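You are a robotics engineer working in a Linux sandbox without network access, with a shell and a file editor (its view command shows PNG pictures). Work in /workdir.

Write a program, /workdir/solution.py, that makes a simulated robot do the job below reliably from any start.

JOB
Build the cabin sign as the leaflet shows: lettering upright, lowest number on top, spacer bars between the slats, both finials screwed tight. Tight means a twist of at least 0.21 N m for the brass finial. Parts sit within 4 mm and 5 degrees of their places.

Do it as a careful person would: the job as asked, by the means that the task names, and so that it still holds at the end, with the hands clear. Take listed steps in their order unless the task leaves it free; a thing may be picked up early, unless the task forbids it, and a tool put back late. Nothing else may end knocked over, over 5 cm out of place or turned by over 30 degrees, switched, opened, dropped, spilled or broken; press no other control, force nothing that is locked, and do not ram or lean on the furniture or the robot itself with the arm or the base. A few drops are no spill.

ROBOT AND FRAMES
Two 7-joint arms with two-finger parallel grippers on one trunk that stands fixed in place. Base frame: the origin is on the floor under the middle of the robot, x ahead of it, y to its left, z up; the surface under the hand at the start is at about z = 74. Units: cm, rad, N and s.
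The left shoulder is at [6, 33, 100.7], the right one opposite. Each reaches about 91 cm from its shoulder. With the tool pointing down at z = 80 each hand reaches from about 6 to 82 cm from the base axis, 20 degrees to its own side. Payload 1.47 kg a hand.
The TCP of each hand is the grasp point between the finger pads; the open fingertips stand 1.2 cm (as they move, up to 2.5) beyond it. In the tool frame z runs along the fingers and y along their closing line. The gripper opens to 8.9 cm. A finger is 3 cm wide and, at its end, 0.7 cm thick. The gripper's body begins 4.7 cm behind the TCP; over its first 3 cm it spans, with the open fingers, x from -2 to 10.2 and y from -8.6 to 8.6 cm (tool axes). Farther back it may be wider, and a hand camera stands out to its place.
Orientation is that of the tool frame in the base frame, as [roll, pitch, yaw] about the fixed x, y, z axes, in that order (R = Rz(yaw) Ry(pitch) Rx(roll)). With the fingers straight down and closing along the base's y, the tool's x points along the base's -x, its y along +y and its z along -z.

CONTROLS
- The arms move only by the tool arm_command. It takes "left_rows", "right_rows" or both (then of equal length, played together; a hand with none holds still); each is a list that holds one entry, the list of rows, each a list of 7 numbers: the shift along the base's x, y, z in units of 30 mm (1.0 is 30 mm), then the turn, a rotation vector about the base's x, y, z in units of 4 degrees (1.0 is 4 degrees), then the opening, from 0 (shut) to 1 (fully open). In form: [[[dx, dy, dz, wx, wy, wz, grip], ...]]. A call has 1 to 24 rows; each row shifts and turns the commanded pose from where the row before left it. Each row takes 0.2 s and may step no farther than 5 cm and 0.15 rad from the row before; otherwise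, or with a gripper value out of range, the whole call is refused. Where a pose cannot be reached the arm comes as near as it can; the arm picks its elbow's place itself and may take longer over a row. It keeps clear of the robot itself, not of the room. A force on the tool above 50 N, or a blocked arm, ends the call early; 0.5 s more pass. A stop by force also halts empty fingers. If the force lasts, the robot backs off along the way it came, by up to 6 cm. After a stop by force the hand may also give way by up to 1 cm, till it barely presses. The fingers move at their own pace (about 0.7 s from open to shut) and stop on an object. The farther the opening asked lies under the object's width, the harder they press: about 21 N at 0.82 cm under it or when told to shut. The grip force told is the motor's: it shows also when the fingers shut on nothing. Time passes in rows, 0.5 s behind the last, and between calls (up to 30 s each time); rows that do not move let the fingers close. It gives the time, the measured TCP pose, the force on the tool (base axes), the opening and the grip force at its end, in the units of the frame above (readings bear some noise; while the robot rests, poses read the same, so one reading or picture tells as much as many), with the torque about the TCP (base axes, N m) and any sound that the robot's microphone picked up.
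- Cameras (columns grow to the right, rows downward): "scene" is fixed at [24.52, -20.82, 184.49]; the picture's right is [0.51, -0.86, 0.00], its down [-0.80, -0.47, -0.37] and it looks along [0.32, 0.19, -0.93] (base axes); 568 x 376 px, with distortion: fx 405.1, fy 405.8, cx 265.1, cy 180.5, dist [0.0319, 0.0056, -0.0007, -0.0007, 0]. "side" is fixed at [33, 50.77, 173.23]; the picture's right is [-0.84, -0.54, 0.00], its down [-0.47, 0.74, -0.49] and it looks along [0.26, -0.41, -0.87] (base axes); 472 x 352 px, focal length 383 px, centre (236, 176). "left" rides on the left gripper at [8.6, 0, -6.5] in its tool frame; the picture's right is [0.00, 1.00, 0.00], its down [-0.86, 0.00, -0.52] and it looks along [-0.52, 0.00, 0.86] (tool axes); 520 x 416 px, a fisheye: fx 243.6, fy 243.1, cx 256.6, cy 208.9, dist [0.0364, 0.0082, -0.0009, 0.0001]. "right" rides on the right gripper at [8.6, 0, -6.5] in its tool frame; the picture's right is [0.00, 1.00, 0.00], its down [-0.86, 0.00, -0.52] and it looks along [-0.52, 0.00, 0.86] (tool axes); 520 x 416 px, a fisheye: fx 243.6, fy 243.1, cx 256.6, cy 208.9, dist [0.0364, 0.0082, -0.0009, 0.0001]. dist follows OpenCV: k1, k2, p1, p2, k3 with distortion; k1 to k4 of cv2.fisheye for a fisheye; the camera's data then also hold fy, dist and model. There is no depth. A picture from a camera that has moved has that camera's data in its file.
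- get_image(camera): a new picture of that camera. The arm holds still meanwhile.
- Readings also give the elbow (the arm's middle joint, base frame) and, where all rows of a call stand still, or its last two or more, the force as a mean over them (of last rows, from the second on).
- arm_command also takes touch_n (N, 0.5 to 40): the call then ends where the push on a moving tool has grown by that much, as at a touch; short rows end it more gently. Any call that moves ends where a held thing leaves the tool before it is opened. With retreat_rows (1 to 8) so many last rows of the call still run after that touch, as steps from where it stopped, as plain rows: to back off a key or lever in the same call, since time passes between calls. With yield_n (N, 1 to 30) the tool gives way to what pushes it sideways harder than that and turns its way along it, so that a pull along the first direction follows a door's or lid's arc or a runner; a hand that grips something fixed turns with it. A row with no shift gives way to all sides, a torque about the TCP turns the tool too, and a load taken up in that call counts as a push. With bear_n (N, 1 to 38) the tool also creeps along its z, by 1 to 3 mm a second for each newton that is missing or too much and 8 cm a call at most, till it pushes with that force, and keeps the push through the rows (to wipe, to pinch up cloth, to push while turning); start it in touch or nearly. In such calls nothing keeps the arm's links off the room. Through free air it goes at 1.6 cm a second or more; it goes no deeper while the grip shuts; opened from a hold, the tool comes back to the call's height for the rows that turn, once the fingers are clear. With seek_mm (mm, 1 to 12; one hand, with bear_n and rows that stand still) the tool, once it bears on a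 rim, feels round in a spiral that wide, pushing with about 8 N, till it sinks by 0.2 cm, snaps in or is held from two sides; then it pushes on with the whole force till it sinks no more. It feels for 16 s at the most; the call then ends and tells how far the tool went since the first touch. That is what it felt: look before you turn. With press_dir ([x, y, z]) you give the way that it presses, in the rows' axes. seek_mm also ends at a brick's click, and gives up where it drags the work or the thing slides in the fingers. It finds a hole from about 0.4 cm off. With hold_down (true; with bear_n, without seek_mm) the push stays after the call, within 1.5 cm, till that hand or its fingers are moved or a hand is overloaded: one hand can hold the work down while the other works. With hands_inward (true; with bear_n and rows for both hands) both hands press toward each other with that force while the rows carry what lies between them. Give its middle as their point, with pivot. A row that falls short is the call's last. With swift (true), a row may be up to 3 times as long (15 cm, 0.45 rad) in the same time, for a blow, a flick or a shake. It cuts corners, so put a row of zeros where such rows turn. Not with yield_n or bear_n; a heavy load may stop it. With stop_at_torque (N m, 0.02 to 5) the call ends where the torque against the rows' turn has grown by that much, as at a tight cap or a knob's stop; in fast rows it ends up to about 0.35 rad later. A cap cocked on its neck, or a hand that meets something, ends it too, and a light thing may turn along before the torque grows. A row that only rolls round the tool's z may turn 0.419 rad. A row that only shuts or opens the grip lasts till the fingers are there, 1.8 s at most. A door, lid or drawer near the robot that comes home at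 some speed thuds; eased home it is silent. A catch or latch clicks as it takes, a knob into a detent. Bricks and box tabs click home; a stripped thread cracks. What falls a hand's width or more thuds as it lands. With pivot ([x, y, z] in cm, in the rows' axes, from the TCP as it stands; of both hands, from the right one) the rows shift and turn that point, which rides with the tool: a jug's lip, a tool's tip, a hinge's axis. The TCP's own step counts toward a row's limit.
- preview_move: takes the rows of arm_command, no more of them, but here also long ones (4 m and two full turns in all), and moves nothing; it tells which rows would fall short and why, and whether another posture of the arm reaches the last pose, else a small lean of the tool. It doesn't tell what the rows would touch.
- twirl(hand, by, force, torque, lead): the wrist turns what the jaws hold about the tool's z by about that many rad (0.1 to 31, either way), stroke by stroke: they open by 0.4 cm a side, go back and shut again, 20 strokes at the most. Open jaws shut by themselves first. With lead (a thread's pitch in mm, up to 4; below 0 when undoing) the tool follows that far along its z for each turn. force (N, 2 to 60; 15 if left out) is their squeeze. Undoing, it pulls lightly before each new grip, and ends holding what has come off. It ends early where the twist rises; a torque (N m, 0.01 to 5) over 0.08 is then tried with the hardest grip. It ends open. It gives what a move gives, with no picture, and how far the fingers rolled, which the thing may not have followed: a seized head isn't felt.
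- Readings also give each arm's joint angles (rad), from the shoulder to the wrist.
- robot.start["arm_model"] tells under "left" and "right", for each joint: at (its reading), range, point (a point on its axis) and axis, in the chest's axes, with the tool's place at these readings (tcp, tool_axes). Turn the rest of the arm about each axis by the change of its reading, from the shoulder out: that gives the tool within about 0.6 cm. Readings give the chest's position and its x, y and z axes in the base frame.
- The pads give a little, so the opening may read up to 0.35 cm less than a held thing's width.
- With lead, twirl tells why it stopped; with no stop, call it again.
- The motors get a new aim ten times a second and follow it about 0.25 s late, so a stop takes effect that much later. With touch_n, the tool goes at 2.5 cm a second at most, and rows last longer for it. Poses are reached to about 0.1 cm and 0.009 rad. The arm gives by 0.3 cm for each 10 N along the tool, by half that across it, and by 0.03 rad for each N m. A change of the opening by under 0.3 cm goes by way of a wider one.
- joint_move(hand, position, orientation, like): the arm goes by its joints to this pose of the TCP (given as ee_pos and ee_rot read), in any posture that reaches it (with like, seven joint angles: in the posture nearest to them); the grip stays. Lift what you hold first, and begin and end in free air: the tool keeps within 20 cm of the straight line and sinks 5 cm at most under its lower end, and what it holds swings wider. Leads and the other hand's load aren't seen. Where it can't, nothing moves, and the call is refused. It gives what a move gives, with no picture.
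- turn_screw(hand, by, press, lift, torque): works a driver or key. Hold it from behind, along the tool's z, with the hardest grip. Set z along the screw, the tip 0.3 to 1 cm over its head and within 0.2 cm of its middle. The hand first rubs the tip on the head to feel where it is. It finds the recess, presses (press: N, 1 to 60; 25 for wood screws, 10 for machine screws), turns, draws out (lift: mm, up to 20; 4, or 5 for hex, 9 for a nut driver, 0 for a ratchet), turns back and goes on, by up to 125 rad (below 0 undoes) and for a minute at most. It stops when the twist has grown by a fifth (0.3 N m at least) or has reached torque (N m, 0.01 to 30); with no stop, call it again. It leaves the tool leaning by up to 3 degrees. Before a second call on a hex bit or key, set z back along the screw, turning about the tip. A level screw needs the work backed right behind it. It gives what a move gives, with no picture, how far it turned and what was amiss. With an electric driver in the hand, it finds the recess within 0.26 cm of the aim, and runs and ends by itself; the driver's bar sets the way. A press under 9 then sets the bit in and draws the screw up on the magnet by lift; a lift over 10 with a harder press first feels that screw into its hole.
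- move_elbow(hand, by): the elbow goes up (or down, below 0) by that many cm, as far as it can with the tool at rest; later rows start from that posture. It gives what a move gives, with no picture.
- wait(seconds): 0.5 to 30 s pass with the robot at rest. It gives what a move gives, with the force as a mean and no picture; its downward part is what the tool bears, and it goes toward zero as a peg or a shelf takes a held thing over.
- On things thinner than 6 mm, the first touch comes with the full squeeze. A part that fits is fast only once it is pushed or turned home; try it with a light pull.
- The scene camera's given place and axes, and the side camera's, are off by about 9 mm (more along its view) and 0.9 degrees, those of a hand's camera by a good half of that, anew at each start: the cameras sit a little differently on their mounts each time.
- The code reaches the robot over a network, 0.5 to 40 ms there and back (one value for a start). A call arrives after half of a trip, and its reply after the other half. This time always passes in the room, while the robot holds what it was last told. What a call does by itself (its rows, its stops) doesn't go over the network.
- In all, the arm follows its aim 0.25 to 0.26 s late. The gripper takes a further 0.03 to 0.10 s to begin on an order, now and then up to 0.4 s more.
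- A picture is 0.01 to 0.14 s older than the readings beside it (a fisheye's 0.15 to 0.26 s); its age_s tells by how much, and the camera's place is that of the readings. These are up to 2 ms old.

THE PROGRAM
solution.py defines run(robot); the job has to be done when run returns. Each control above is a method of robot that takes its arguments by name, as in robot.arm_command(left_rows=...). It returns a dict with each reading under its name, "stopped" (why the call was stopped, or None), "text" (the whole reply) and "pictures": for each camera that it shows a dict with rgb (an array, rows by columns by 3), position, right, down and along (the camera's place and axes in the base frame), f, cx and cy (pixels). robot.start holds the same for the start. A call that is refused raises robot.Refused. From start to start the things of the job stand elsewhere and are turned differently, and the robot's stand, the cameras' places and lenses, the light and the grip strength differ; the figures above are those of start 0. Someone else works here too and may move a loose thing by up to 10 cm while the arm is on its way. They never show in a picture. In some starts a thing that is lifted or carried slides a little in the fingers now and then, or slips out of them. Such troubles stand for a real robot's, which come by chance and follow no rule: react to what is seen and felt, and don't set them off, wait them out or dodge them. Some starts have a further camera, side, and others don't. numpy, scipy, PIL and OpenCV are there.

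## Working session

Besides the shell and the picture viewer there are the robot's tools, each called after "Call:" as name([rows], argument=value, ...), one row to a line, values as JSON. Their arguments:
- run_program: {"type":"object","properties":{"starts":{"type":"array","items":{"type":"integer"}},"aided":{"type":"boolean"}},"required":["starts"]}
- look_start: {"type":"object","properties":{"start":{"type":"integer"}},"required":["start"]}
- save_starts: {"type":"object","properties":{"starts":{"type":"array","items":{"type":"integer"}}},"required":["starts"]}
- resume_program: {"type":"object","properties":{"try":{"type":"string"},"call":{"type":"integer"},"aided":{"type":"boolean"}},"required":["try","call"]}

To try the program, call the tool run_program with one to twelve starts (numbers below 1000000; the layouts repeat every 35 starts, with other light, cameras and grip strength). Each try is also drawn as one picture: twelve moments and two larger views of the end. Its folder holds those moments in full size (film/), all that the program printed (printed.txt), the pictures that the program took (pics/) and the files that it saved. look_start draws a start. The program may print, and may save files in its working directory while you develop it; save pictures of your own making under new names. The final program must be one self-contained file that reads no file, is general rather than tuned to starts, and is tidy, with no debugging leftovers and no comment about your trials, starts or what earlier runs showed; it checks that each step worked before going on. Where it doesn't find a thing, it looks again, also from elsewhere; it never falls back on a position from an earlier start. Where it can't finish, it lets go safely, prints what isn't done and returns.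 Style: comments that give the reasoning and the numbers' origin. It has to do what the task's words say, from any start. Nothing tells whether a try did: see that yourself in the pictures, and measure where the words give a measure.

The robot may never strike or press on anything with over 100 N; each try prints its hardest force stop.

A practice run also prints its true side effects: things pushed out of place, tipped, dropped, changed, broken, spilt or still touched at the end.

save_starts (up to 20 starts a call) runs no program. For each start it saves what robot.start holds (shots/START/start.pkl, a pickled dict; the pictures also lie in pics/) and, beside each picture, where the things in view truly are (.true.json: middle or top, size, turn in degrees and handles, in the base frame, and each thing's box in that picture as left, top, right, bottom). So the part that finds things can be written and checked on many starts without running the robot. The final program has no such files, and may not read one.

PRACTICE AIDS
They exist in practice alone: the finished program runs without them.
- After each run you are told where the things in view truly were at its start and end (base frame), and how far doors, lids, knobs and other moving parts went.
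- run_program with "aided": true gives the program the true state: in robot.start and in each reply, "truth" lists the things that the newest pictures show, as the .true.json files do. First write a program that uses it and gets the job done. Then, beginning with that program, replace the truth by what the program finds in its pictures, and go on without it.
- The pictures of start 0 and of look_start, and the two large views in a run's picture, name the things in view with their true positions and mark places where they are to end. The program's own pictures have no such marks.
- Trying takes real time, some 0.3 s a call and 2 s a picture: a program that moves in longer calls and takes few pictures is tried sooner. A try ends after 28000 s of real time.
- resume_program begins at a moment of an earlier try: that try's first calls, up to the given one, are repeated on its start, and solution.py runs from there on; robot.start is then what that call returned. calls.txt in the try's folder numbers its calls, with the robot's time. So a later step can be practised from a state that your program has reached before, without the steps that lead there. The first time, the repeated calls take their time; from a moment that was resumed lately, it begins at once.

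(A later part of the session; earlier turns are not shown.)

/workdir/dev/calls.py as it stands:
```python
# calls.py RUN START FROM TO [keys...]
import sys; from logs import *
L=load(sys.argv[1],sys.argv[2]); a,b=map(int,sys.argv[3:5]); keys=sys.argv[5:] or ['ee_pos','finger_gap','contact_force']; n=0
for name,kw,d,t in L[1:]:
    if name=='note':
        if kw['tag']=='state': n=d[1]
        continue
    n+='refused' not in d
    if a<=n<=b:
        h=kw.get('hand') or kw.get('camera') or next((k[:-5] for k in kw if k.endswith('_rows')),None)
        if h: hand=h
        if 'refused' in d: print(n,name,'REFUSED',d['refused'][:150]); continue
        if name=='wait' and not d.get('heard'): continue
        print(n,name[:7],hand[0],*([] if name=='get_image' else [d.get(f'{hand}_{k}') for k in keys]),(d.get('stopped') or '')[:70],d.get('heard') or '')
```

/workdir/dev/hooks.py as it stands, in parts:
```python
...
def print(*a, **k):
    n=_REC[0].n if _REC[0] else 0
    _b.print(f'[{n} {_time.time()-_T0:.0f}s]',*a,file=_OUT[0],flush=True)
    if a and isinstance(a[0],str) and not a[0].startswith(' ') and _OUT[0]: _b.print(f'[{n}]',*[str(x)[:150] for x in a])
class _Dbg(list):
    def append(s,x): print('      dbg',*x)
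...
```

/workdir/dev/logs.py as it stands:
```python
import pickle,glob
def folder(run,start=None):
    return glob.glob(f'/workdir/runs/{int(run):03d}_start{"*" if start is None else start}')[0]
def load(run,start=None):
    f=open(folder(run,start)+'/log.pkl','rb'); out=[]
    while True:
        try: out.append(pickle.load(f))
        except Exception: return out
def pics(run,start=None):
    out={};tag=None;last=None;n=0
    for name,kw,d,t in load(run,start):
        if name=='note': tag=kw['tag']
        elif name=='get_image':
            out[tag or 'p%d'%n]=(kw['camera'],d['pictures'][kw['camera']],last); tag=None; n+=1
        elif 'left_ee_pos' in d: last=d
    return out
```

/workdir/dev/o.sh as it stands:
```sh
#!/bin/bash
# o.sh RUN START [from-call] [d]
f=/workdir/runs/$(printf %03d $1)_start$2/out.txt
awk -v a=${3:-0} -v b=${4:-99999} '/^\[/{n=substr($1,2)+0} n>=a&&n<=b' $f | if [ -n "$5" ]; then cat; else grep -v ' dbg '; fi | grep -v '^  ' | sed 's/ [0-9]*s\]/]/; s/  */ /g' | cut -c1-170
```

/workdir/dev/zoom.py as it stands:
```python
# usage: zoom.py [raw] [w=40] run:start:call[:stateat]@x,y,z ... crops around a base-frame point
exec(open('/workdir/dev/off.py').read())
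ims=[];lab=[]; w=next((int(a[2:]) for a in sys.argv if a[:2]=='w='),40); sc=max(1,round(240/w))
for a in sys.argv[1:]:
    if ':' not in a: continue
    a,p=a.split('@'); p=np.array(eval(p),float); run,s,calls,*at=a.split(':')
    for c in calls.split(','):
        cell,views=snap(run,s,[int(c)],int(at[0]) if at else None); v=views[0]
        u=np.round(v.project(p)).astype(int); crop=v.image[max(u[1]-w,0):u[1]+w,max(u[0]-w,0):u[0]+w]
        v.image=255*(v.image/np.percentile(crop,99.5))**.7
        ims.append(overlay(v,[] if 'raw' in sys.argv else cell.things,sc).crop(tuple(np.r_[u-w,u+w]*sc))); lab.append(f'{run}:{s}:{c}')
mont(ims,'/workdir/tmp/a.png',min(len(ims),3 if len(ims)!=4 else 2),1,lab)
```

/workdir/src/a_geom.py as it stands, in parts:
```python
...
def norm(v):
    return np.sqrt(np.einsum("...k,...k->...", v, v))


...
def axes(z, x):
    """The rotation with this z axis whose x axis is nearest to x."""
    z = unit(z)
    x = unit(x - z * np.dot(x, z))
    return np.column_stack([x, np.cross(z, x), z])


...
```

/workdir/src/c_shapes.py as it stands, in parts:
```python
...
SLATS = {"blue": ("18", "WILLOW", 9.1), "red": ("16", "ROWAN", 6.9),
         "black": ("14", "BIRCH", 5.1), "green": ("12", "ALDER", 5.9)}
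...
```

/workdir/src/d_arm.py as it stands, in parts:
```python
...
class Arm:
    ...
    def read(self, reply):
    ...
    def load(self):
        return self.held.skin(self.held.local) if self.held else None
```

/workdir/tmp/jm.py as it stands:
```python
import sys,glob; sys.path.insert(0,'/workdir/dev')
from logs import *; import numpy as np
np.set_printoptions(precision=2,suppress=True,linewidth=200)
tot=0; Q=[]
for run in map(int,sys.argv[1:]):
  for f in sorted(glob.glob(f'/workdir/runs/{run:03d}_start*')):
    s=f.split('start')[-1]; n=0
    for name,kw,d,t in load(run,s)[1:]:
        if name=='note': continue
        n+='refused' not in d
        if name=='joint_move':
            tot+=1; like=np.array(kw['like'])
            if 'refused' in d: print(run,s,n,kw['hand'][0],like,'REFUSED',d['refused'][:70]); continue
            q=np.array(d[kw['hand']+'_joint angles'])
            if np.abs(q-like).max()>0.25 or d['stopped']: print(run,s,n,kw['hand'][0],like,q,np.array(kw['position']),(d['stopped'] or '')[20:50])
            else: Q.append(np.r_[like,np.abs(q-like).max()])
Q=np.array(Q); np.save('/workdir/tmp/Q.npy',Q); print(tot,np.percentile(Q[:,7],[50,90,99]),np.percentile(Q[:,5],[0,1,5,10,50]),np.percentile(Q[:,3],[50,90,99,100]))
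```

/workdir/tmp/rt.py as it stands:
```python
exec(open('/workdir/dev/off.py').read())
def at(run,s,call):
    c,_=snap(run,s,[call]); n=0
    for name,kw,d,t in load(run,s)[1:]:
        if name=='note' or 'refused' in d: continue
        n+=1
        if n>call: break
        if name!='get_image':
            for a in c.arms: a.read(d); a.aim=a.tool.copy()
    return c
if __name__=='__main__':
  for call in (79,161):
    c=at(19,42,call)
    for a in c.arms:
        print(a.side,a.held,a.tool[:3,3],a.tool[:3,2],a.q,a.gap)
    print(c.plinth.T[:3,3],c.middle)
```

```bash
cd /workdir && cat src/b_kin.py | sed -n 5,80p; sed -n 5,135p src/d_arm.py; cd dev; python calls.py 27 39 300 313 | cut -c1-220;  python calls.py 27 39 340 360 | cut -c1-260; python ../tmp/jm.py 27 | cut -c1-200 | head -30
```

```text
class Chain:
    def __init__(self, model, chest):
        self.at = np.array(model["at"])
        self.low, self.high = np.array(model["range"]).T
        self.points = carry(chest, model["point"])
        self.axes = unit(np.array(model["axis"]) @ chest[:3, :3].T)
        self.tool = chest @ pose(model["tcp"], rot(rotvec(np.array(model["tool_axes"]).T)))
        self.shoulder = self.points[0]
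        self.cross = skew(self.axes)
        self.hand = np.sign(self.axes[6] @ self.tool[:3, 2])  # the two wrists count oppositely

    def forward(self, q):
        """For N postures: the tool poses, and a point on each joint's axis and that axis."""
        change = np.atleast_2d(q) - self.at
        n = len(change)
        R, t = np.tile(np.eye(3), (n, 1, 1)), np.zeros((n, 3))
        points, ways = np.empty((n, 7, 3)), np.empty((n, 7, 3))
        for j, K in enumerate(self.cross):
            points[:, j], ways[:, j] = R @ self.points[j] + t, R @ self.axes[j]
            a = change[:, j, None, None]
            R = R @ (np.eye(3) + np.sin(a) * K + (1 - np.cos(a)) * (K @ K))
            t = points[:, j] - R @ self.points[j]
        T = np.tile(np.eye(4), (n, 1, 1))
        T[:, :3, :3], T[:, :3, 3] = R @ self.tool[:3, :3], R @ self.tool[:3, 3] + t
        return T, points, ways

    def solve(self, goals, seeds=None):
        """Postures for N tool poses, and which of them reach their pose.

        Joint 3 stays as in the seed (0 by default: elbow on top), which leaves six joints
        for damped Newton steps. Seeded postures are not wrapped, so that they stay on the
        seed's side of the joints' ends."""
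        goals = np.reshape(goals, (-1, 4, 4))
        if seeds is None:
            q = np.tile([0.0, 0.2, 0.0, 1.6, 0.0, 1.3, 0.0], (len(goals), 1))
            wrist = goals[:, :3, 3] - 25.0 * goals[:, :3, 2] - self.shoulder
            q[:, 0] = np.arctan2(wrist[:, 1], wrist[:, 0]) * np.sign(self.axes[0, 2])
            T, _, ways = self.forward(q)
            x, wanted = T[:, :3, 0], goals[:, :3, 0]
            q[:, 6] = np.arctan2((np.cross(x, wanted) * ways[:, 6]).sum(1), (x * wanted).sum(1))
        else:
            q = np.array(np.broadcast_to(seeds, (len(goals), 7)))
        lever = 25.0  # cm that weigh as much as a radian: about the length of the hand
        miss = np.full(len(q), np.inf)
        for _ in range(24):
            busy = miss > 0.005
            if not busy.any():
                break
            T, points, ways = self.forward(q[busy])
            turn = rotvec(goals[busy, :3, :3] @ T[:, :3, :3].transpose(0, 2, 1))
            error = np.hstack([goals[busy, :3, 3] - T[:, :3, 3], lever * turn])
            J = np.concatenate([np.cross(ways, T[:, None, :3, 3] - points), lever * ways], 2)
            J[:, 2] = 0
            miss[busy] = norm(error)
            damping = (0.05 + 0.5 * miss[busy])[:, None, None] * np.eye(7)
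            step = np.linalg.solve(J @ J.transpose(0, 2, 1) + damping, J @ error[..., None])
            q[busy] += step[..., 0] / np.maximum(1, np.abs(step).max(1) / 0.6)
        if seeds is None:
            q[:, ::2] = wrap(q[:, ::2])
        return q, miss < 0.05

    def turn_ahead(self, q):
        """How far the wrist can still turn clockwise, per posture."""
        return (self.high[6] - self.low[6]) / 2 - self.hand * (q[..., 6] - (self.high[6] + self.low[6]) / 2)

    @staticmethod
    def cramped(q):
        """Which postures are so tightly folded that joint_move may choose another instead."""
        return (q[..., 1] < -1.35) | (q[..., 3] > 2.8) | (q[..., 5] < 0.1)

    def room(self, q):
        """The least distance of any joint from its ends, per posture."""
        return np.minimum(q - self.low, self.high - q).min(-1)

FULL_GAP = 8.9
FINGER_HALF_WIDTH = 1.5
TIP = 2.45  # fingertips beyond the TCP at openings up to 4 cm
TOUCH = 3.5  # N; six times the noise of the force reading
SNAG = 12.0  # N; far more than any part weighs


class Trouble(Exception):
    """A step did not go as planned. Whoever catches this looks again and tries anew."""


class NoWay(Trouble):
    """No way to do a step was found. Nothing has been disturbed."""


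class Lost(Trouble):
    """A thing was not found anywhere on the bench."""


@functools.lru_cache(None)
def hand_boxes(gap):
    """The hand as boxes in the tool frame, the six boxes of the fingers first."""
    # The fingers ride on 5.5 cm links: tips 1.2 cm beyond the TCP when open, 2.5 at most.
    tip = np.sqrt(5.5 ** 2 - (3.55 - (FULL_GAP - gap) / 2) ** 2) - 3.0
    g, w = gap / 2, FINGER_HALF_WIDTH
    pieces = [((-w, g, tip - 1.8), (w, g + 0.75, tip)),
              ((-w, g, tip - 4.2), (w, g + 1.35, tip - 1.8)),
              ((-w, g, tip - 5.8), (w, g + 2.1, tip - 4.2)),
              ((-1.3, g + 0.5, tip - 9.8), (1.3, g + 4.3, tip - 5.8))]
    boxes = [box_between(np.multiply(a, (1, side, 1)), np.multiply(b, (1, side, 1)))
             for a, b in pieces for side in (1, -1)]
    camera = rot(-31 * DEG * Y)
    return boxes + [box_between((-2.4, -5.2, -7.0), (2.4, 5.2, -4.7)),
                    box_between((-3.2, -5.2, -10.0), (3.2, 5.2, -7.0)),
                    box_between((-3.8, -5.6, -19.0), (3.8, 5.6, -10.0)),
                    (pose((9.4, 0, -7.9), camera), np.array([1.6, 1.8, 1.5])),
                    (pose((5.8, 0, -10.6), camera), np.array([2.8, 0.7, 0.6]))]


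@functools.lru_cache(None)
def hand_skin(gap):
    """Points on the hand, and the room that each needs: little for fingers, which work
    close to things, more for the body, whose points lie farther apart."""
    groups = [skin(box, 1.0 if k < 6 else 2.2) for k, box in enumerate(hand_boxes(gap))]
    needs = [np.full(len(group), 0.0 if k < 6 else 0.5) for k, group in enumerate(groups)]
    return np.vstack(groups), np.concatenate(needs)


def tenth(value):
    return round(float(value), 1)


class Arm:
    # Radii that hold the upper arm, the forearm's two stretches, wrist and flange, and the
    # elbow's housing and the forearm's strut, which stand out sideways.
    LINK_RADII = np.array([8.5, 8.0, 7.0, 6.5, 5.0, 5.5, 4.5])

    def __init__(self, robot, side):
        self.robot, self.side = robot, side
        start = robot.start
        chest = pose(start["chest position"], rot(rotvec(np.array(start["chest axes"]).T)))
        self.chain = Chain(start["arm_model"][side], chest)
        self.bias = np.zeros(3)  # from the pose readings to where the hand camera puts the tool
        self.sightings = []
        self.read(start)
        self.aim = self.tool.copy()  # the commanded pose, from which rows count
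        self.grip = 1.0
        self.held = None
        self.camera = Camera(start["pictures"][side])
        self.settled = True
        self.other = None

    def read(self, reply):
        def value(name):
            return np.array(reply[f"{self.side}_{name}"], float)

        turn = Rotation.from_euler("xyz", value("ee_rot")).as_matrix()
        self.tool = pose(value("ee_pos") + self.bias, turn)
        self.q, self.gap = value("joint angles"), float(value("finger_gap"))
        self.force = value("mean force" if f"{self.side}_mean force" in reply else "contact_force")
        self.moment = value("moment")

    def locate(self, given):
        """Takes the tool's pose from the camera's, since things are measured against that.
        It differs from the plain reading by a constant in the tool's axes, where the mount is
        not as documented, and by one in the base's. Least squares tells the two apart."""
        tool, R = given @ inv(MOUNT), self.tool[:3, :3]
        self.sightings.append(np.c_[R, np.eye(3), tool[:3, 3] - self.tool[:3, 3] + self.bias,
                                    rotvec(tool[:3, :3] @ R.T)])
        rows = np.vstack([*self.sightings, 0.2 * np.eye(3, 8, 3)])
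        mount = small_move(np.linalg.lstsq(rows[:, :6], rows[:, 6:], rcond=None)[0][:3].T.ravel())
        tool = self.camera.placed(given) @ inv(mount @ MOUNT)
        change = tool[:3, 3] - self.tool[:3, 3]
        self.bias, self.aim, self.tool = self.bias + change, shifted(self.aim, change), tool

    def call(self, control, **arguments):
        try:
            reply = getattr(self.robot, control)(**arguments)
        except self.robot.Refused as refusal:
            raise NoWay(f"{control} was refused: {refusal}") from refusal
        self.read(reply)
        self.settled = control == "wait"
        return reply

    def skeleton(self, q):
        """For N postures: the tool poses, and both ends of each of the seven links."""
        T, points, ways = self.chain.forward(q)
        elbow, wrist = points[:, 3], points[:, 4]
        bend = wrist + ways[:, 4] * ((elbow - wrist) * ways[:, 4]).sum(1)[:, None] * 0.7
        top, flange = (T[:, :3, 3] - back * T[:, :3, 2] for back in (25.0, 20.0))
        outward = ways * np.sign(self.chain.shoulder[1])  # the arms are mirror images
        housing, strut = 7.5 * outward[:, 3], 5.5 * outward[:, 5]
        return (T, np.stack([points[:, 0], elbow, bend, wrist, top, elbow, bend + strut], 1),
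                np.stack([elbow, bend, wrist, top, flange, elbow + housing, wrist + strut], 1))

    def boxes(self, q=None, gap=None):
        """Hand and links as boxes in the base frame, now or in another posture."""
        T, starts, ends = self.skeleton(self.q if q is None else q)
        tool = self.tool if q is None else T[0]
        hand = hand_boxes(tenth(self.gap if gap is None else gap))
        boxes = [(tool @ B, half) for B, half in hand]
        for a, b, r in zip(starts[0], ends[0], 0.9 * self.LINK_RADII):
            frame = axes(b - a, np.cross(b - a, Z) + 0.01 * tool[:3, 0])
            boxes.append((pose((a + b) / 2, frame), np.array([r, r, norm(b - a) / 2 + 0.7 * r])))
        return boxes

    def clearance(self, postures, obstacles, gap, load=None):
        """The least room around hand, load (points in the tool frame) and links, per posture."""
        points, needs = hand_skin(tenth(gap))
        if load is not None:
            points, needs = np.vstack([points, load]), np.r_[needs, np.zeros(len(load))]
300 get_ima l  
301 get_ima r  
302 joint_m l [29.9, 48.04, 113.95] 2.41 [-0.3, 0.4, 0.6]  
303 joint_m r [40.46, -27.68, 94.31] 8.89 [-0.6, 0.3, 0.5]  
305 get_ima r  
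306 joint_m r [33.79, -38.76, 95.42] 8.89 [-1.4, -0.1, 0.0]  
308 get_ima r  
309 joint_m r [45.8, -29.02, 92.05] 8.89 [-0.1, 0.0, -0.1]  
311 get_ima r  
312 joint_m r [30.04, -42.02, 113.96] 8.89 [0.2, 0.5, -0.4]  
340 get_ima l  
341 arm_com l [34.77, -32.11, 85.68] 2.94 [-0.2, -0.7, 0.8]  
342 arm_com l [34.8, -32.28, 85.71] 2.94 [-0.1, -0.3, 0.4]  
343 arm_com l [34.74, -32.25, 78.83] 2.94 [0.1, -0.9, 0.0]  
344 arm_com l [34.76, -32.23, 78.8] 1.19 [-0.4, -0.5, -0.1]  
345 arm_com l [34.7, -32.14, 85.78] 1.19 [0.7, 0.2, -0.3]  
346 joint_m l [43.11, -2.0, 104.19] 1.19 [0.5, -0.3, -0.2]  
346 joint_move REFUSED it found no way there; nothing moved
346 joint_move REFUSED it found no way there; nothing moved
346 joint_move REFUSED it found no way there; nothing moved
346 joint_move REFUSED it found no way there; nothing moved
346 joint_move REFUSED it found no way there; nothing moved
346 joint_move REFUSED it found no way there; nothing moved
347 joint_m l [42.67, 6.09, 103.66] 1.19 [0.0, -0.2, -0.8]  
348 joint_m l [37.79, 15.17, 84.01] 1.19 [0.0, -0.1, -1.1]  
350 get_ima l  
351 arm_com l [37.87, 15.11, 84.2] 1.19 [0.1, 0.4, -0.9]  
352 arm_com l [37.89, 15.1, 78.71] 1.19 [0.2, 0.3, 0.3]  
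353 arm_com l [37.9, 15.13, 78.17] 1.19 [-1.7, 1.2, -0.6] stopped in row 10 (left hand): the force on the tool changed by as muc 
354 arm_com l [37.84, 15.03, 78.17] 2.39 [-0.2, -0.2, -0.9]  
355 arm_com l [38.02, 15.06, 84.24] 2.39 [-0.3, 0.4, 0.1]  
357 get_ima l  
358 joint_m l [30.05, 48.06, 113.92] 2.39 [0.3, 0.5, 0.0]  
358 joint_move REFUSED it found no way there; nothing moved
358 joint_move REFUSED it found no way there; nothing moved
358 joint_move REFUSED it found no way there; nothing moved
358 joint_move REFUSED it found no way there; nothing moved
358 joint_move REFUSED it found no way there; nothing moved
358 joint_move REFUSED it found no way there; nothing moved
27 103 93 r [ 1.    0.    0.    2.31 -0.92  0.92 -0.13] [ 0.69  0.    0.3   2.31 -0.92  0.92 -0.13] [40.49 -1.65 91.39] 
27 103 157 r [ 0.47  0.1   0.01  1.53 -0.53  1.35  1.47] REFUSED it found no way there; nothing moved
27 103 226 r [ 0.88  0.01  0.    2.18 -1.86  0.5   2.13] [ 0.55  0.01  0.33  2.19 -1.86  0.5   2.13] [ 47.72   9.33 102.45] 
27 103 260 r [ 0.88  0.01  0.    2.19 -1.85  0.5   2.12] [ 0.56  0.01  0.33  2.19 -1.86  0.51  2.13] [ 47.62   9.4  102.47] 
27 103 425 r [ 0.88  0.01  0.    2.19 -1.86  0.5   2.13] [ 0.52  0.01  0.36  2.19 -1.85  0.51  2.12] [ 47.67   9.37 102.43] 
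27 103 463 r [ 0.88  0.01  0.    2.19 -1.85  0.5   2.13] [ 0.6   0.01  0.28  2.19 -1.86  0.5   2.13] [ 47.65   9.36 102.45] 
27 103 496 r [ 0.87 -0.02  0.    2.17 -1.78  0.49  2.03] [ 0.6  -0.02  0.27  2.17 -1.78  0.48  2.04] [ 47.71   9.38 104.65] 
27 113 190 l [-0.27  1.4   0.    0.65  1.63  2.04 -0.65] REFUSED it found no way there; nothing moved
27 113 191 l [-0.27  1.4   0.    0.65  1.63  2.04 -0.65] REFUSED it found no way there; nothing moved
27 113 192 l [-0.27  1.4   0.    0.65  1.63  2.04 -0.65] REFUSED it found no way there; nothing moved
27 37 421 l [ 0.32 -0.01  0.01  1.85 -0.    1.3   0.59] [ 0.29  0.05 -0.01  1.83 -0.01  1.24  0.38] [ 51.19  17.64 103.53]  the held thing left the tool;
27 37 457 l [ 0.8   0.01  0.    1.82 -0.    1.31  2.37] [ 0.51  0.01  0.29  1.82 -0.01  1.31  2.37] [ 39.84  -1.6  103.9 ] 
27 39 35 l [ 1.24 -0.01  0.    1.92 -0.45  1.37 -0.01] [ 0.9  -0.    0.34  1.93 -0.45  1.37 -0.01] [ 29.81  -6.08 102.18] 
27 39 319 r [ 2.6  -1.02  0.    2.61 -0.19  2.23 -1.3 ] REFUSED it found no way there; nothing moved
27 39 320 r [ 2.6  -1.02  0.    2.61 -0.19  2.23 -1.3 ] REFUSED it found no way there; nothing moved
27 39 321 r [ 2.6  -1.02  0.    2.61 -0.19  2.23 -1.3 ] REFUSED it found no way there; nothing moved
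27 39 322 r [ 2.6  -1.02  0.    2.61 -0.19  2.23 -1.3 ] REFUSED it found no way there; nothing moved
27 39 322 r [ 2.63 -0.51  0.04  1.42 -0.6   2.88 -1.77] REFUSED it found no way there; nothing moved
27 39 323 r [ 2.63 -0.51  0.04  1.42 -0.6   2.88 -1.77] REFUSED it found no way there; nothing moved
27 39 324 r [ 2.63 -0.51  0.04  1.42 -0.6   2.88 -1.77] REFUSED it found no way there; nothing moved
27 39 325 r [ 2.63 -0.51  0.04  1.42 -0.6   2.88 -1.77] REFUSED it found no way there; nothing moved
27 39 325 r [ 2.63 -0.49  0.09  1.26 -1.08  3.   -2.23] REFUSED it found no way there; nothing moved
27 39 325 r [ 2.57 -0.54  0.09  1.42 -0.83  2.89 -2.03] REFUSED it found no way there; nothing moved
27 39 326 r [ 2.57 -0.54  0.09  1.42 -0.83  2.89 -2.03] REFUSED it found no way there; nothing moved
27 39 346 r [ 2.62 -0.51  0.09  1.24 -1.44  2.99 -2.61] REFUSED it found no way there; nothing moved
27 39 346 r [ 2.58 -0.54  0.09  1.37 -1.07  2.91 -2.26] REFUSED it found no way there; nothing moved
27 39 346 r [ 2.57 -0.55  0.09  1.43 -0.89  2.87 -2.09] REFUSED it found no way there; nothing moved
27 39 346 r [ 2.74 -0.46  0.09  1.2  -1.37  3.07 -2.44] REFUSED it found no way there; nothing moved
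27 39 346 r [ 2.65 -0.51  0.09  1.35 -1.04  2.95 -2.17] REFUSED it found no way there; nothing moved
27 39 346 r [ 2.6  -0.54  0.09  1.42 -0.87  2.89 -2.04] REFUSED it found no way there; nothing moved
```

```bash
cd /workdir && sed -n 135,230p src/d_arm.py; cat > tmp/t2.py <<'E'
exec(open('/workdir/tmp/rt.py').read().split("if __name__")[0])
n=0
for name,kw,d,t in load(27,39)[1:]:
    if name=='note': continue
    if 'refused' not in d: n+=1
    if name=='joint_move' and 309<=n<=327 and kw['hand']=='right':
        print(n,np.round(kw['like'],2),np.round(kw['position']), 'REF' if 'refused' in d else np.round(d['right_joint angles'],2))
c=at(27,39,311)
for a in c.arms: print(a.side,a.q,a.chain.low,a.chain.high, a.chain.axes[0])
E
export OMP_NUM_THREADS=1; python tmp/t2.py | cut -c1-150 | uniq | head -32; python tmp/jm.py 27 | grep -v '^27 39' | grep REF | cut -c1-100
```

```text
            points, needs = np.vstack([points, load]), np.r_[needs, np.zeros(len(load))]
        share = np.linspace(0.2, 1, 5)[:, None, None]
        needs = np.r_[needs, np.tile(self.LINK_RADII, 5)]
        room = []
        for T, starts, ends in zip(*self.skeleton(postures)):
            links = (starts + share * (ends - starts)).reshape(-1, 3)
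            room.append((obstacles.distance(np.vstack([carry(T, points), links])) - needs).min())
        return np.array(room)

    def rows(self, steps, **options):
        """Plays steps of (shift, rotation vector), 24 to a call. Returns why it stopped."""
        rows = [[*map(float, shift / 3), *map(float, turn / (4 * DEG)), float(self.grip)]
                for shift, turn in steps]
        for first in range(0, len(rows), 24):
            reply = self.call("arm_command", **{f"{self.side}_rows": [rows[first:first + 24]]},
                              **options)
            if reply["stopped"]:
                self.aim = self.tool.copy()
                self.feel_hold()
                return reply["stopped"]
        return None

    def line(self, goal, pace=3.0, rest=0, **options):
        """A straight move, pace cm to a row, then so many rows at rest. Returns why it
        stopped early, if it did."""
        shift, turn = goal[:3, 3] - self.aim[:3, 3], rotvec(goal[:3, :3] @ self.aim[:3, :3].T)
        count = int(np.ceil(max(norm(shift) / pace, norm(turn) / 0.13, 0.1)))
        still = (np.zeros(3), np.zeros(3))
        stopped = self.rows([(shift / count, turn / count)] * count + [still] * rest, **options)
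        if not stopped:
            self.aim, self.settled = goal.copy(), rest >= 2
        elif "touch_n" in options:
            # After a touch the commanded pose stays on the line, level with the tool.
            way = unit(shift)
            self.aim = shifted(goal, way * np.dot(self.tool[:3, 3] - goal[:3, 3], way))
        return stopped

    def glide(self, goal, pace=3.0, rest=0):
        """A straight move through free air, which has to arrive."""
        stopped = self.line(goal, pace, rest)
        distance, angle = apart(self.tool, goal)
        if stopped or distance > 0.8 or angle > 0.05:
            self.aim = self.tool.copy()
            raise Trouble(stopped or f"the {self.side} hand fell short of a pose")

    def correct(self, goal):
        """A small move in free air that counts from the measured pose, which takes out the
        millimetre or so by which the arm misses its aim."""
        self.aim = self.tool.copy()
        self.glide(goal, pace=1.0, rest=2)

    def roll(self, angle, step, **options):
        """Turns about the tool's z, clockwise as seen from the wrist. Returns why it stopped."""
        count = int(abs(angle) / step + 0.999) or 1
        stopped = self.rows([(np.zeros(3), self.aim[:3, 2] * angle / count)] * count, **options)
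        self.aim = self.tool.copy()
        return stopped

    def weigh(self):
        """The downward force on the tool, to about 0.2 N."""
        self.call("wait", seconds=1.0)
        return -self.force[2]

    def feel_hold(self):
        if self.held and self.gap < 0.5:  # the thinnest part keeps the fingers 0.85 cm apart
            raise Trouble(f"the {self.held} has slipped out of the fingers")

    def swing(self, q, goal):
        """Goes by the joints to the posture q, in which the tool has the pose goal. Returns
        whether the robot accepted that."""
        angles = Rotation.from_matrix(goal[:3, :3]).as_euler("xyz")
        try:
            reply = self.call("joint_move", hand=self.side, like=q.tolist(),
                              position=(goal[:3, 3] - self.bias).tolist(), orientation=angles.tolist())
        except NoWay:
            return False
        self.aim = self.tool.copy() if reply["stopped"] else goal.copy()
        self.feel_hold()
        if reply["stopped"]:
            raise Trouble(reply["stopped"])
        return True

    def fingers(self, gap):
        """Opens to this gap, or grips with full force at 0."""
        if abs(gap / FULL_GAP - self.grip) > 0.005:
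            self.grip = float(np.clip(gap / FULL_GAP, 0, 1))
            self.line(self.aim)

    def settle(self):
        """Pictures are up to 0.26 s old, and the arm creeps on that long after a move."""
        if not self.settled:
            self.call("wait", seconds=0.5)

    def load(self):
        return self.held.skin(self.held.local) if self.held else None

309 [ 0.16  0.39  0.    1.7  -0.1   1.75  0.88] [ 46. -29.  92.] [ 0.15  0.39  0.01  1.69 -0.1   1.75  0.88]
312 [-0.36 -0.7   0.    2.14  0.    1.7  -0.36] [ 30. -42. 114.] [-0.37 -0.7   0.01  2.14  0.01  1.7  -0.36]
315 [ 0.16  0.04  0.    1.77 -0.06  1.65 -0.18] [ 47. -28. 103.] [ 0.11  0.04  0.06  1.77 -0.06  1.66 -0.18]
318 [ 0.96 -0.17  0.03  1.05 -0.61  2.6  -1.59] [ 25. -24. 135.] [ 0.95 -0.17  0.04  1.05 -0.61  2.6  -1.59]
319 [ 2.47 -0.89  0.    1.7  -1.01  2.87 -2.28] [ 22. -30. 132.] [ 2.43 -0.9   0.    1.71 -1.01  2.84 -2.32]
319 [ 2.6  -1.02  0.    2.61 -0.19  2.23 -1.3 ] [  6. -28. 104.] REF
320 [ 2.51 -0.96  0.    2.16 -0.6   2.53 -1.81] [ 13. -24. 120.] [ 2.47 -0.96  0.02  2.17 -0.61  2.51 -1.85]
320 [ 2.6  -1.02  0.    2.61 -0.19  2.23 -1.3 ] [  6. -28. 104.] REF
321 [ 2.53 -0.99  0.01  2.39 -0.4   2.37 -1.58] [  9. -25. 112.] [ 2.49 -0.99  0.04  2.4  -0.4   2.35 -1.62]
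321 [ 2.6  -1.02  0.    2.61 -0.19  2.23 -1.3 ] [  6. -28. 104.] REF
322 [ 2.54 -1.    0.02  2.5  -0.29  2.29 -1.46] [  7. -26. 108.] [ 2.5  -1.01  0.04  2.51 -0.3   2.28 -1.5 ]
322 [ 2.6  -1.02  0.    2.61 -0.19  2.23 -1.3 ] [  6. -28. 104.] REF
322 [ 2.63 -0.51  0.04  1.42 -0.6   2.88 -1.77] [  8. -26. 134.] REF
323 [ 2.56 -0.76  0.04  1.96 -0.45  2.58 -1.63] [  7. -25. 123.] [ 2.51 -0.77  0.07  1.97 -0.46  2.56 -1.67]
323 [ 2.63 -0.51  0.04  1.42 -0.6   2.88 -1.77] [  8. -26. 134.] REF
324 [ 2.57 -0.64  0.06  1.69 -0.53  2.72 -1.72] [  7. -25. 129.] [ 2.51 -0.65  0.08  1.7  -0.54  2.7  -1.77]
324 [ 2.63 -0.51  0.04  1.42 -0.6   2.88 -1.77] [  8. -26. 134.] REF
325 [ 2.57 -0.58  0.06  1.56 -0.57  2.79 -1.77] [  7. -25. 131.] [ 2.5  -0.59  0.09  1.57 -0.58  2.77 -1.82]
325 [ 2.63 -0.51  0.04  1.42 -0.6   2.88 -1.77] [  8. -26. 134.] REF
325 [ 2.63 -0.49  0.09  1.26 -1.08  3.   -2.23] [ 13. -27. 139.] REF
325 [ 2.57 -0.54  0.09  1.42 -0.83  2.89 -2.03] [ 10. -26. 136.] REF
326 [ 2.54 -0.57  0.09  1.49 -0.71  2.83 -1.92] [  9. -25. 134.] [ 2.55 -0.56  0.09  1.5  -0.7   2.83 -1.91]
326 [ 2.57 -0.54  0.09  1.42 -0.83  2.89 -2.03] [ 10. -26. 136.] REF
left [-0.53 -0.62 -0.02  2.09 -0.01  1.67 -0.54] [-3.05 -2.02 -3.05 -0.05 -3.05 -1.66 -3.05] [3.05 2.06 3.05 3.16 3.05 3.11 3.05] [ 0.  0. -1.]
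right [ 0.15  0.39  0.01  1.69 -0.1   1.75  0.88] [-3.05 -2.02 -3.05 -0.05 -3.05 -1.66 -3.05] [3.05 2.06 3.05 3.16 3.05 3.11 3.05] [0. 0. 1.]
27 103 157 r [ 0.47  0.1   0.01  1.53 -0.53  1.35  1.47] REFUSED it found no way there; nothing move
27 113 190 l [-0.27  1.4   0.    0.65  1.63  2.04 -0.65] REFUSED it found no way there; nothing move
27 113 191 l [-0.27  1.4   0.    0.65  1.63  2.04 -0.65] REFUSED it found no way there; nothing move
27 113 192 l [-0.27  1.4   0.    0.65  1.63  2.04 -0.65] REFUSED it found no way there; nothing move
27 47 185 l [ 0.35 -0.06 -0.02  1.7  -0.62  1.54 -0.07] REFUSED it found no way there; nothing moved
27 47 270 l [ 0.19  0.5   0.    1.26  0.    1.38 -1.71] REFUSED it found no way there; nothing moved
27 50 65 r [ 0.47  0.04  0.    2.41 -2.14  0.52 -0.67] REFUSED it found no way there; nothing moved
27 50 172 r [ 0.27  0.7   0.03  1.08 -0.55  1.25 -1.94] REFUSED it found no way there; nothing moved
27 50 497 l [-0.21  0.94  0.    1.32  1.7   2.22 -1.54] REFUSED it found no way there; nothing moved
27 50 498 l [-0.21  0.94  0.    1.32  1.7   2.22 -1.54] REFUSED it found no way there; nothing moved
27 50 499 l [-0.21  0.94  0.    1.32  1.7   2.22 -1.54] REFUSED it found no way there; nothing moved
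27 50 512 r [ 0.53  0.41  0.    1.33  0.    1.41 -1.01] REFUSED it found no way there; nothing moved
27 50 513 r [ 0.53  0.41  0.    1.33  0.    1.41 -1.01] REFUSED it found no way there; nothing moved
```

```bash
cd /workdir && cat > tmp/t3.py <<'E'
exec(open('/workdir/tmp/rt.py').read().split("if __name__")[0])
import glob,re
Q=[]
for f in sorted(glob.glob('/workdir/runs/02[67]_start*')):
    r,s=map(int,re.findall(r'(\d+)_start(\d+)',f)[0])
    for name,kw,d,t in load(r,s)[1:]:
        if name=='joint_move':
            sh=np.array([6,33*(1 if kw['hand']=='left' else -1)])
            Q.append([r,s,*kw['like'],*kw['position'],np.linalg.norm(np.array(kw['position'][:2])-sh),'refused' in d])
Q=np.array(Q); Q=Q[Q[:,1]!=39]
print(len(Q)); 
for k,nm in enumerate('q1 q2 q3 q4 q5 q6 q7 x y z r'.split()): print(nm,np.percentile(Q[:,2+k],[0,.2,1,5,95,99,99.8,100]))
print(Q[(np.abs(Q[:,2])>1.7)|(Q[:,12]<16)][:14])
E
export OMP_NUM_THREADS=1; python tmp/t3.py; dev/o.sh 27 37 440 590 | grep -v 'did not\|at 0.3' | cut -c1-150
```

```text
3340
q1 [-1.36 -0.79 -0.56 -0.56  1.01  1.23  1.33  1.38]
q2 [-1.59 -1.56 -0.88 -0.81  0.87  1.12  1.3   1.4 ]
q3 [-0.74 -0.31 -0.03 -0.01  0.02  0.07  0.16  0.21]
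q4 [0.4  0.49 0.65 0.92 2.68 2.93 3.03 3.06]
q5 [-2.79 -2.16 -1.85 -1.05  1.13  1.7   2.41  2.58]
q6 [-1.28 -1.1  -0.5   0.39  1.8   2.1   2.3   2.43]
q7 [-3.02 -2.89 -2.55 -1.99  2.02  2.51  2.77  2.92]
x [16.96 20.97 26.05 29.95 68.28 75.96 81.5  86.  ]
y [-56.38 -50.56 -47.94 -39.8   47.92  48.3   55.44  65.52]
z [ 80.56  82.32  83.66  84.76 114.   121.14 132.31 136.9 ]
r [11.06 17.08 22.16 25.68 68.87 74.63 78.4  81.95]
[[ 26.    62.    -0.13  -0.74   0.02   2.67   0.08   1.76  -1.95  18.63 -32.49  95.9   12.64   0.  ]
 [ 26.    62.    -0.73  -0.76  -0.     2.86   0.38   1.8   -2.25  17.33 -30.21  93.34  11.67   1.  ]
 [ 26.    62.    -0.41  -0.75  -0.     2.77   0.22   1.78  -2.09  16.96 -31.46  94.19  11.06   1.  ]
 [ 26.    62.    -0.25  -0.74  -0.     2.72   0.15   1.76  -2.01  17.55 -32.05  94.89  11.59   0.  ]
 [ 26.    62.    -0.41  -0.75  -0.     2.77   0.22   1.78  -2.09  16.96 -31.46  94.19  11.06   1.  ]]
[447] no hand can take the finial to its place
[462] off [-0.2 -0.12 2.2 ] turn [-0.08 0.15 -0.1 ] hold [-0.13 0.01 1.05] mouths [40.04 -1.56]
[466] off [0.03 0.01 2.39] turn [-0.08 0.16 -0.13] hold [-0.13 0.02 1.05] mouths [40.03 -1.55]
[469] entered [-0. 0.03 -0.01] [ 0. -0.2 -0.1] [ 0.04 -0.02 0. ]
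[473] off [-0.06 -0.05 2.35] turn [ 0.11 -0.23 0.14] hold [-0.13 0.01 1.04] mouths [39.98 -1.56]
[476] entered [ 0.08 -0.06 -0. ] [-0.2 1. 0.5] [-0.01 0.01 0.03]
[480] off [-0.01 -0.05 2.41] turn [0.23 0.04 0.21] hold [-0.13 0.01 1.03] mouths [40.03 -1.56]
[483] entered [-0.05 0.14 0.01] [-0.4 0.2 0.5] [-0.01 0.04 -0.01]
[489] off [ 0.01 -0.11 2.39] turn [-0.3 -0.06 0.2 ] hold [-0.11 0.01 1.04] mouths [40. -1.5]
[492] entered [ 0.03 0.13 -0.04] [0.3 0. 0.6] [ 0. 0. -0.01]
[496] off [-0.02 0.03 2.35] turn [ 0.33 0.18 -0.26] hold [-0.03 -0. 1. ] mouths [40.01 -1.61]
[499] entered [ 0.04 -0.02 0.09] [-0.1 -0.4 -0.3] [0. 0. 0.01]
[503] off [-0.01 -0.02 2.41] turn [ 0.22 -0.13 0.23] hold [-0.1 -0.01 1.09] mouths [40.01 -1.62]
[506] entered [ 0.05 -0.08 -0.02] [-0.4 0.7 0.2] [-0.03 0.03 0.02]
[510] off [-0. -0.14 2.55] turn [ 0.23 -0.04 -0.27] hold [-0.09 -0.02 1.08] mouths [40.01 -1.61]
[513] entered [-0.03 0.02 0.04] [-0.1 0.7 0.3] [ 0.02 -0.01 0.01]
[517] off [-0.03 -0.15 2.29] turn [-0.01 0.1 0.07] hold [-0.12 -0.01 1.11] mouths [40.03 -1.46]
[520] entered [-0.01 0.12 -0.01] [-0.7 -0.1 1.1] [-0.06 -0.03 0.03]
[526] off [-0.06 0.08 2.32] turn [-0.15 -0.44 -0.46] hold [-0.13 -0.02 1.1 ] mouths [40. -1.62]
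[529] entered [-0.01 0.02 -0.01] [-0.3 0.2 -0.4] [0. 0. 0.01]
[533] off [0.08 0.08 2.44] turn [-0. -0.03 0.41] hold [-0.1 -0.01 1.09] mouths [40.03 -1.65]
[536] entered [ 0.03 -0.19 0.04] [-0.7 0.7 0.4] [ 0.01 -0.02 -0.01]
[540] off [ 0.07 -0.09 2.41] turn [-0.01 0.01 -0.08] hold [-0.14 -0.01 1.13] mouths [39.99 -1.57]
[543] entered [ 0.14 0.05 -0.09] [0.6 0.2 0.1] [-0.03 0.01 0. ]
[547] off [ 0.04 -0.01 2.45] turn [-0. 0.03 -0.11] hold [-0.06 -0.01 1.05] mouths [40.02 -1.56]
[550] entered [-0.21 -0.15 0.07] [-0.7 -0.5 0.1] [ 0.02 -0.02 0.01]
[554] off [-0.16 -0.08 2.42] turn [ 0.46 -0.17 -0.14] hold [-0.13 -0.02 1.12] mouths [40.02 -1.57]
[557] entered [ 0.19 -0.13 -0.35] [-0.2 -0.1 -0.4] [-0.01 0.01 -0.01]
[561] pull 0.71 [-0.01 0.24 -0.82]
[562] no thread None
[565] pull 0.71 [ 0.63 -0.18 1.9 ]
[572] off [ 0.08 -0.4 2.47] turn [-0.13 -0.32 0.06] hold [-0.42 0. 1.12] mouths [39.97 -1.53]
[575] entered [-0.1 0.17 -0.23] [-0.2 0.4 -0.4] [ 0.03 -0.01 0.01]
[579] pull 0.68 [ 0.23 -0.08 -3.58]
[584] plumb None [0.05 0.11 0.4 ] [0.02 0.01 1.03] [0.3 2. 0.2]
[585] twirl None 15.533 None [0.09 0.03 0.82]
[586] twirl None 15.708 None [0.08 0.22 0.65]
[587] twirl the twist at the wrist rose to the torque asked for 5.533 None [0.16 0.26 0.6 ]
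[589] the finial is tightened to 0.33 N m
```

```bash
cd /workdir/dev && export OMP_NUM_THREADS=1; ./o.sh 27 37 415 462 | cut -c1-150; python zoom.py w=60 27:37:465,466,488,525,571,572@40,-1.57,101.5
```

```text
[421] the finial has slipped out of the fingers
[435] review finial [59.32 26.14 76.32] False lost
[435] == checkpoint finial
[447] no hand can take the finial to its place
[462] off [-0.2 -0.12 2.2 ] turn [-0.08 0.15 -0.1 ] hold [-0.13 0.01 1.05] mouths [40.04 -1.56]
```

View /workdir/tmp/a.png

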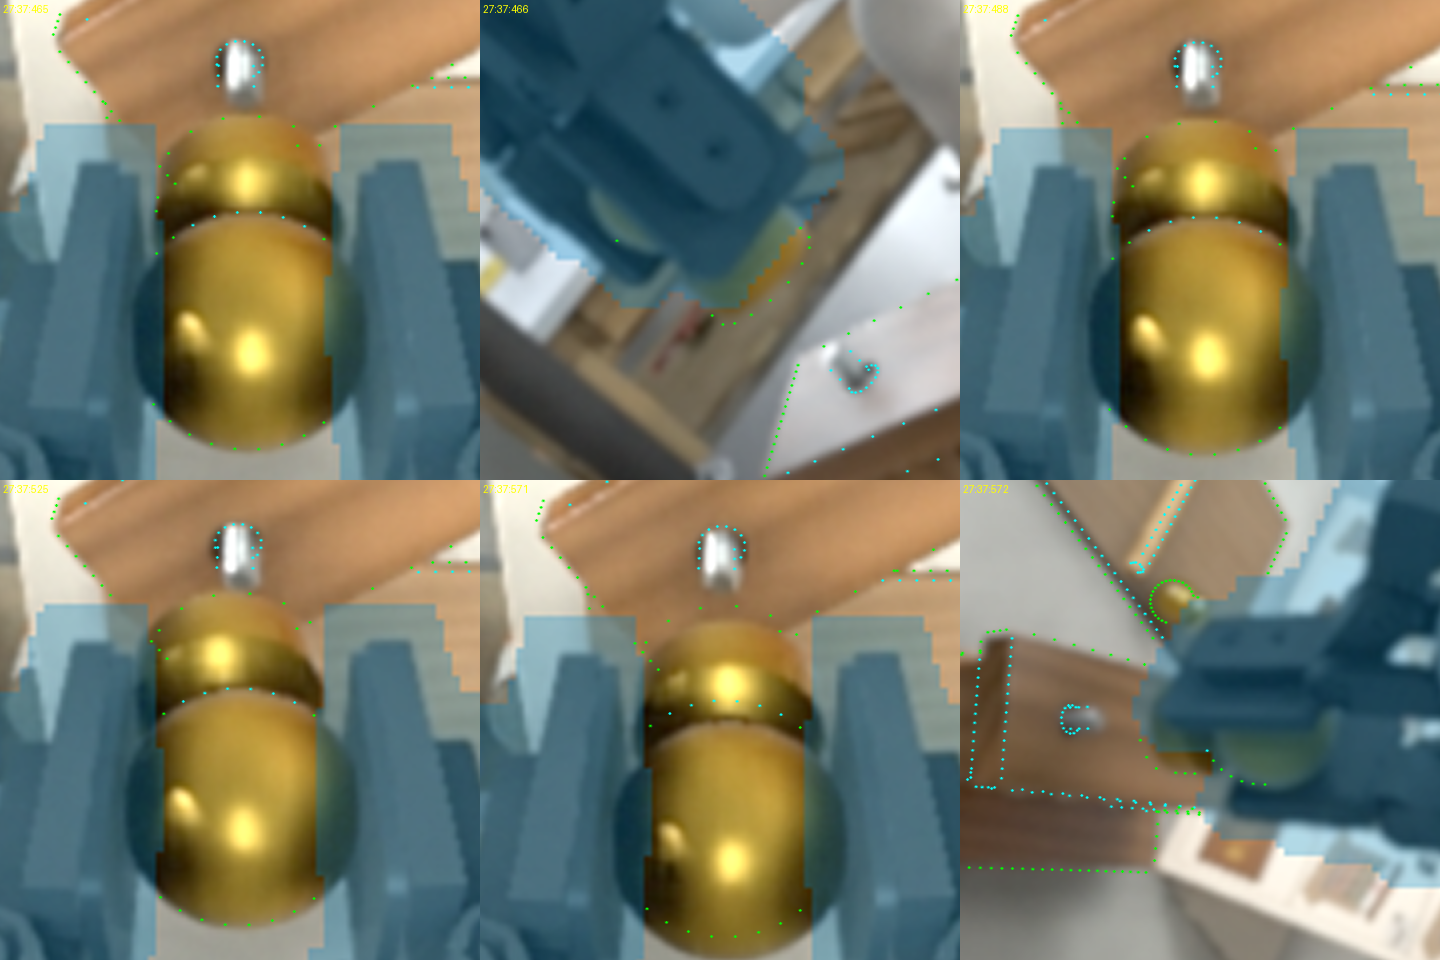

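```bash
cd /workdir; cat > tmp/t4.py <<'E'
exec(open('/workdir/tmp/rt.py').read().split("if __name__")[0])
import glob,re,collections
st=collections.defaultdict(list); F=[]
for f in sorted(glob.glob('/workdir/runs/02[4-9]_start*')+glob.glob('/workdir/runs/03*_start*')):
    r,s=map(int,re.findall(r'(\d+)_start(\d+)',f)[0])
    try: L=open(f+'/out.txt').read().splitlines()
    except: continue
    calls={};n=0
    for name,kw,d,t in load(r,s)[1:]:
        if name=='note' and kw['tag']=='state': n=d[1]
        if name=='note' or 'refused' in d: continue
        n+=1; calls[n]=(name,kw,d)
    kind=None;k=0
    for i,l in enumerate(L):
        if '== checkpoint' in l: kind=l.split()[-1]; kind='slat' if kind in SLATS else kind; k=0
        if ' entered ' in l:
            k+=1
            nxt=[x for x in L[i+1:i+40] if re.search('did not go|seat|plumb|checkpoint',x)][:1]
            ok=bool(nxt) and bool(re.search('seat|plumb',nxt[0]))
            if ok: st[kind].append(k)
            if kind=='finial':
                n=int(l.split()[0][1:]); m=np.array(re.findall(r'\[([^\]]*)\]',l)[1].split(),float)
                name,kw,d=calls[n]; side='left' if 'left_rows' in kw else 'right'
                R=Rotation.from_euler('xyz',d[side+'_ee_rot']).as_matrix()
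                F.append((r,s,side[0],k,*(m@R)[:2],m[2],ok))
for k,v in st.items(): print(k,sorted(collections.Counter(v).items()))
for x in F:
    if not x[-1] or x[3]>1 or x[6]>-0.35: print('%d %d %s #%d x%.2f y%.2f z%.2f %s'%x)
G=np.array([x[4:7] for x in F if x[-1] and x[3]==1]); print(len(G),G.mean(0),G.std(0),np.abs(G).max(0))
E
export OMP_NUM_THREADS=1; python tmp/t4.py
```

```text
post [(1, 40), (2, 8), (3, 1), (4, 1)]
slat [(1, 85), (2, 7)]
spacer [(1, 70), (2, 2), (3, 1)]
rail [(1, 20), (3, 1)]
finial [(1, 29), (2, 5), (3, 2), (4, 2), (8, 1), (14, 1)]
26 118 l #1 x0.03 y0.02 z0.12 False
26 118 l #2 x-0.07 y-0.09 z0.03 False
26 118 l #3 x-0.02 y-0.09 z-0.04 False
26 118 l #4 x0.01 y0.14 z0.01 False
26 118 l #5 x0.01 y0.09 z-0.01 False
26 118 l #6 x-0.03 y-0.02 z-0.01 False
26 118 l #7 x0.13 y-0.03 z0.02 False
26 118 l #8 x-0.23 y-0.04 z-0.43 True
26 54 l #1 x-0.01 y-0.13 z-0.34 True
26 62 l #1 x0.03 y0.08 z-0.03 False
26 62 l #2 x-0.06 y0.04 z-0.37 True
26 62 l #1 x-0.04 y-0.00 z0.08 False
26 62 l #2 x0.05 y-0.04 z-0.38 True
26 68 l #1 x0.06 y0.08 z0.02 False
26 68 l #2 x-0.01 y0.02 z-0.08 False
26 68 l #3 x0.06 y-0.04 z-0.31 True
26 77 r #1 x-0.07 y0.02 z-0.02 False
26 77 r #2 x-0.06 y0.12 z-0.00 False
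26 77 r #3 x0.01 y0.03 z0.02 False
26 77 r #4 x-0.19 y0.03 z-0.38 True
26 80 l #1 x0.04 y-0.10 z-0.34 True
26 80 r #1 x-0.10 y-0.09 z0.06 False
26 80 r #2 x-0.02 y-0.05 z-0.02 False
26 80 r #3 x0.16 y-0.04 z-0.03 False
26 80 r #4 x-0.10 y0.01 z-0.35 True
26 86 r #1 x-0.08 y0.04 z0.05 False
26 86 r #2 x0.01 y0.07 z-0.32 True
27 110 l #1 x-0.04 y-0.03 z-0.04 False
27 110 l #2 x-0.07 y-0.02 z0.03 False
27 110 l #3 x0.14 y-0.02 z-0.37 True
27 113 r #1 x0.03 y-0.01 z-0.34 True
27 37 l #1 x0.03 y0.00 z-0.01 False
27 37 l #2 x-0.06 y0.08 z-0.00 False
27 37 l #3 x0.14 y-0.05 z0.01 False
27 37 l #4 x0.13 y0.03 z-0.04 False
27 37 l #5 x-0.02 y0.04 z0.09 False
27 37 l #6 x-0.08 y0.05 z-0.02 False
27 37 l #7 x0.02 y-0.03 z0.04 False
27 37 l #8 x0.12 y-0.01 z-0.01 False
27 37 l #9 x0.02 y-0.01 z-0.01 False
27 37 l #10 x-0.19 y0.03 z0.04 False
27 37 l #11 x0.05 y0.14 z-0.09 False
27 37 l #12 x-0.15 y-0.21 z0.07 False
27 37 l #13 x-0.13 y0.19 z-0.35 False
27 37 l #14 x0.17 y-0.10 z-0.23 True
27 47 l #1 x-0.03 y0.07 z0.01 False
27 47 l #2 x0.06 y0.01 z-0.38 True
27 50 l #1 x0.04 y0.08 z0.06 False
27 50 l #2 x-0.06 y-0.01 z-0.39 True
29 [-0.02 -0.01 -0.39] [0.05 0.05 0.03] [0.11 0.13 0.45]
```

```bash
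cd /workdir/dev && export OMP_NUM_THREADS=1; ls ../runs/027_start41 | head; python zoom.py w=36 27:41:506,515,586,591,612,621@53.05,-5.78,96.5
```

```text
calls.txt
film
film.png
log.pkl
out.txt
pics
printed.txt
solution.py
```

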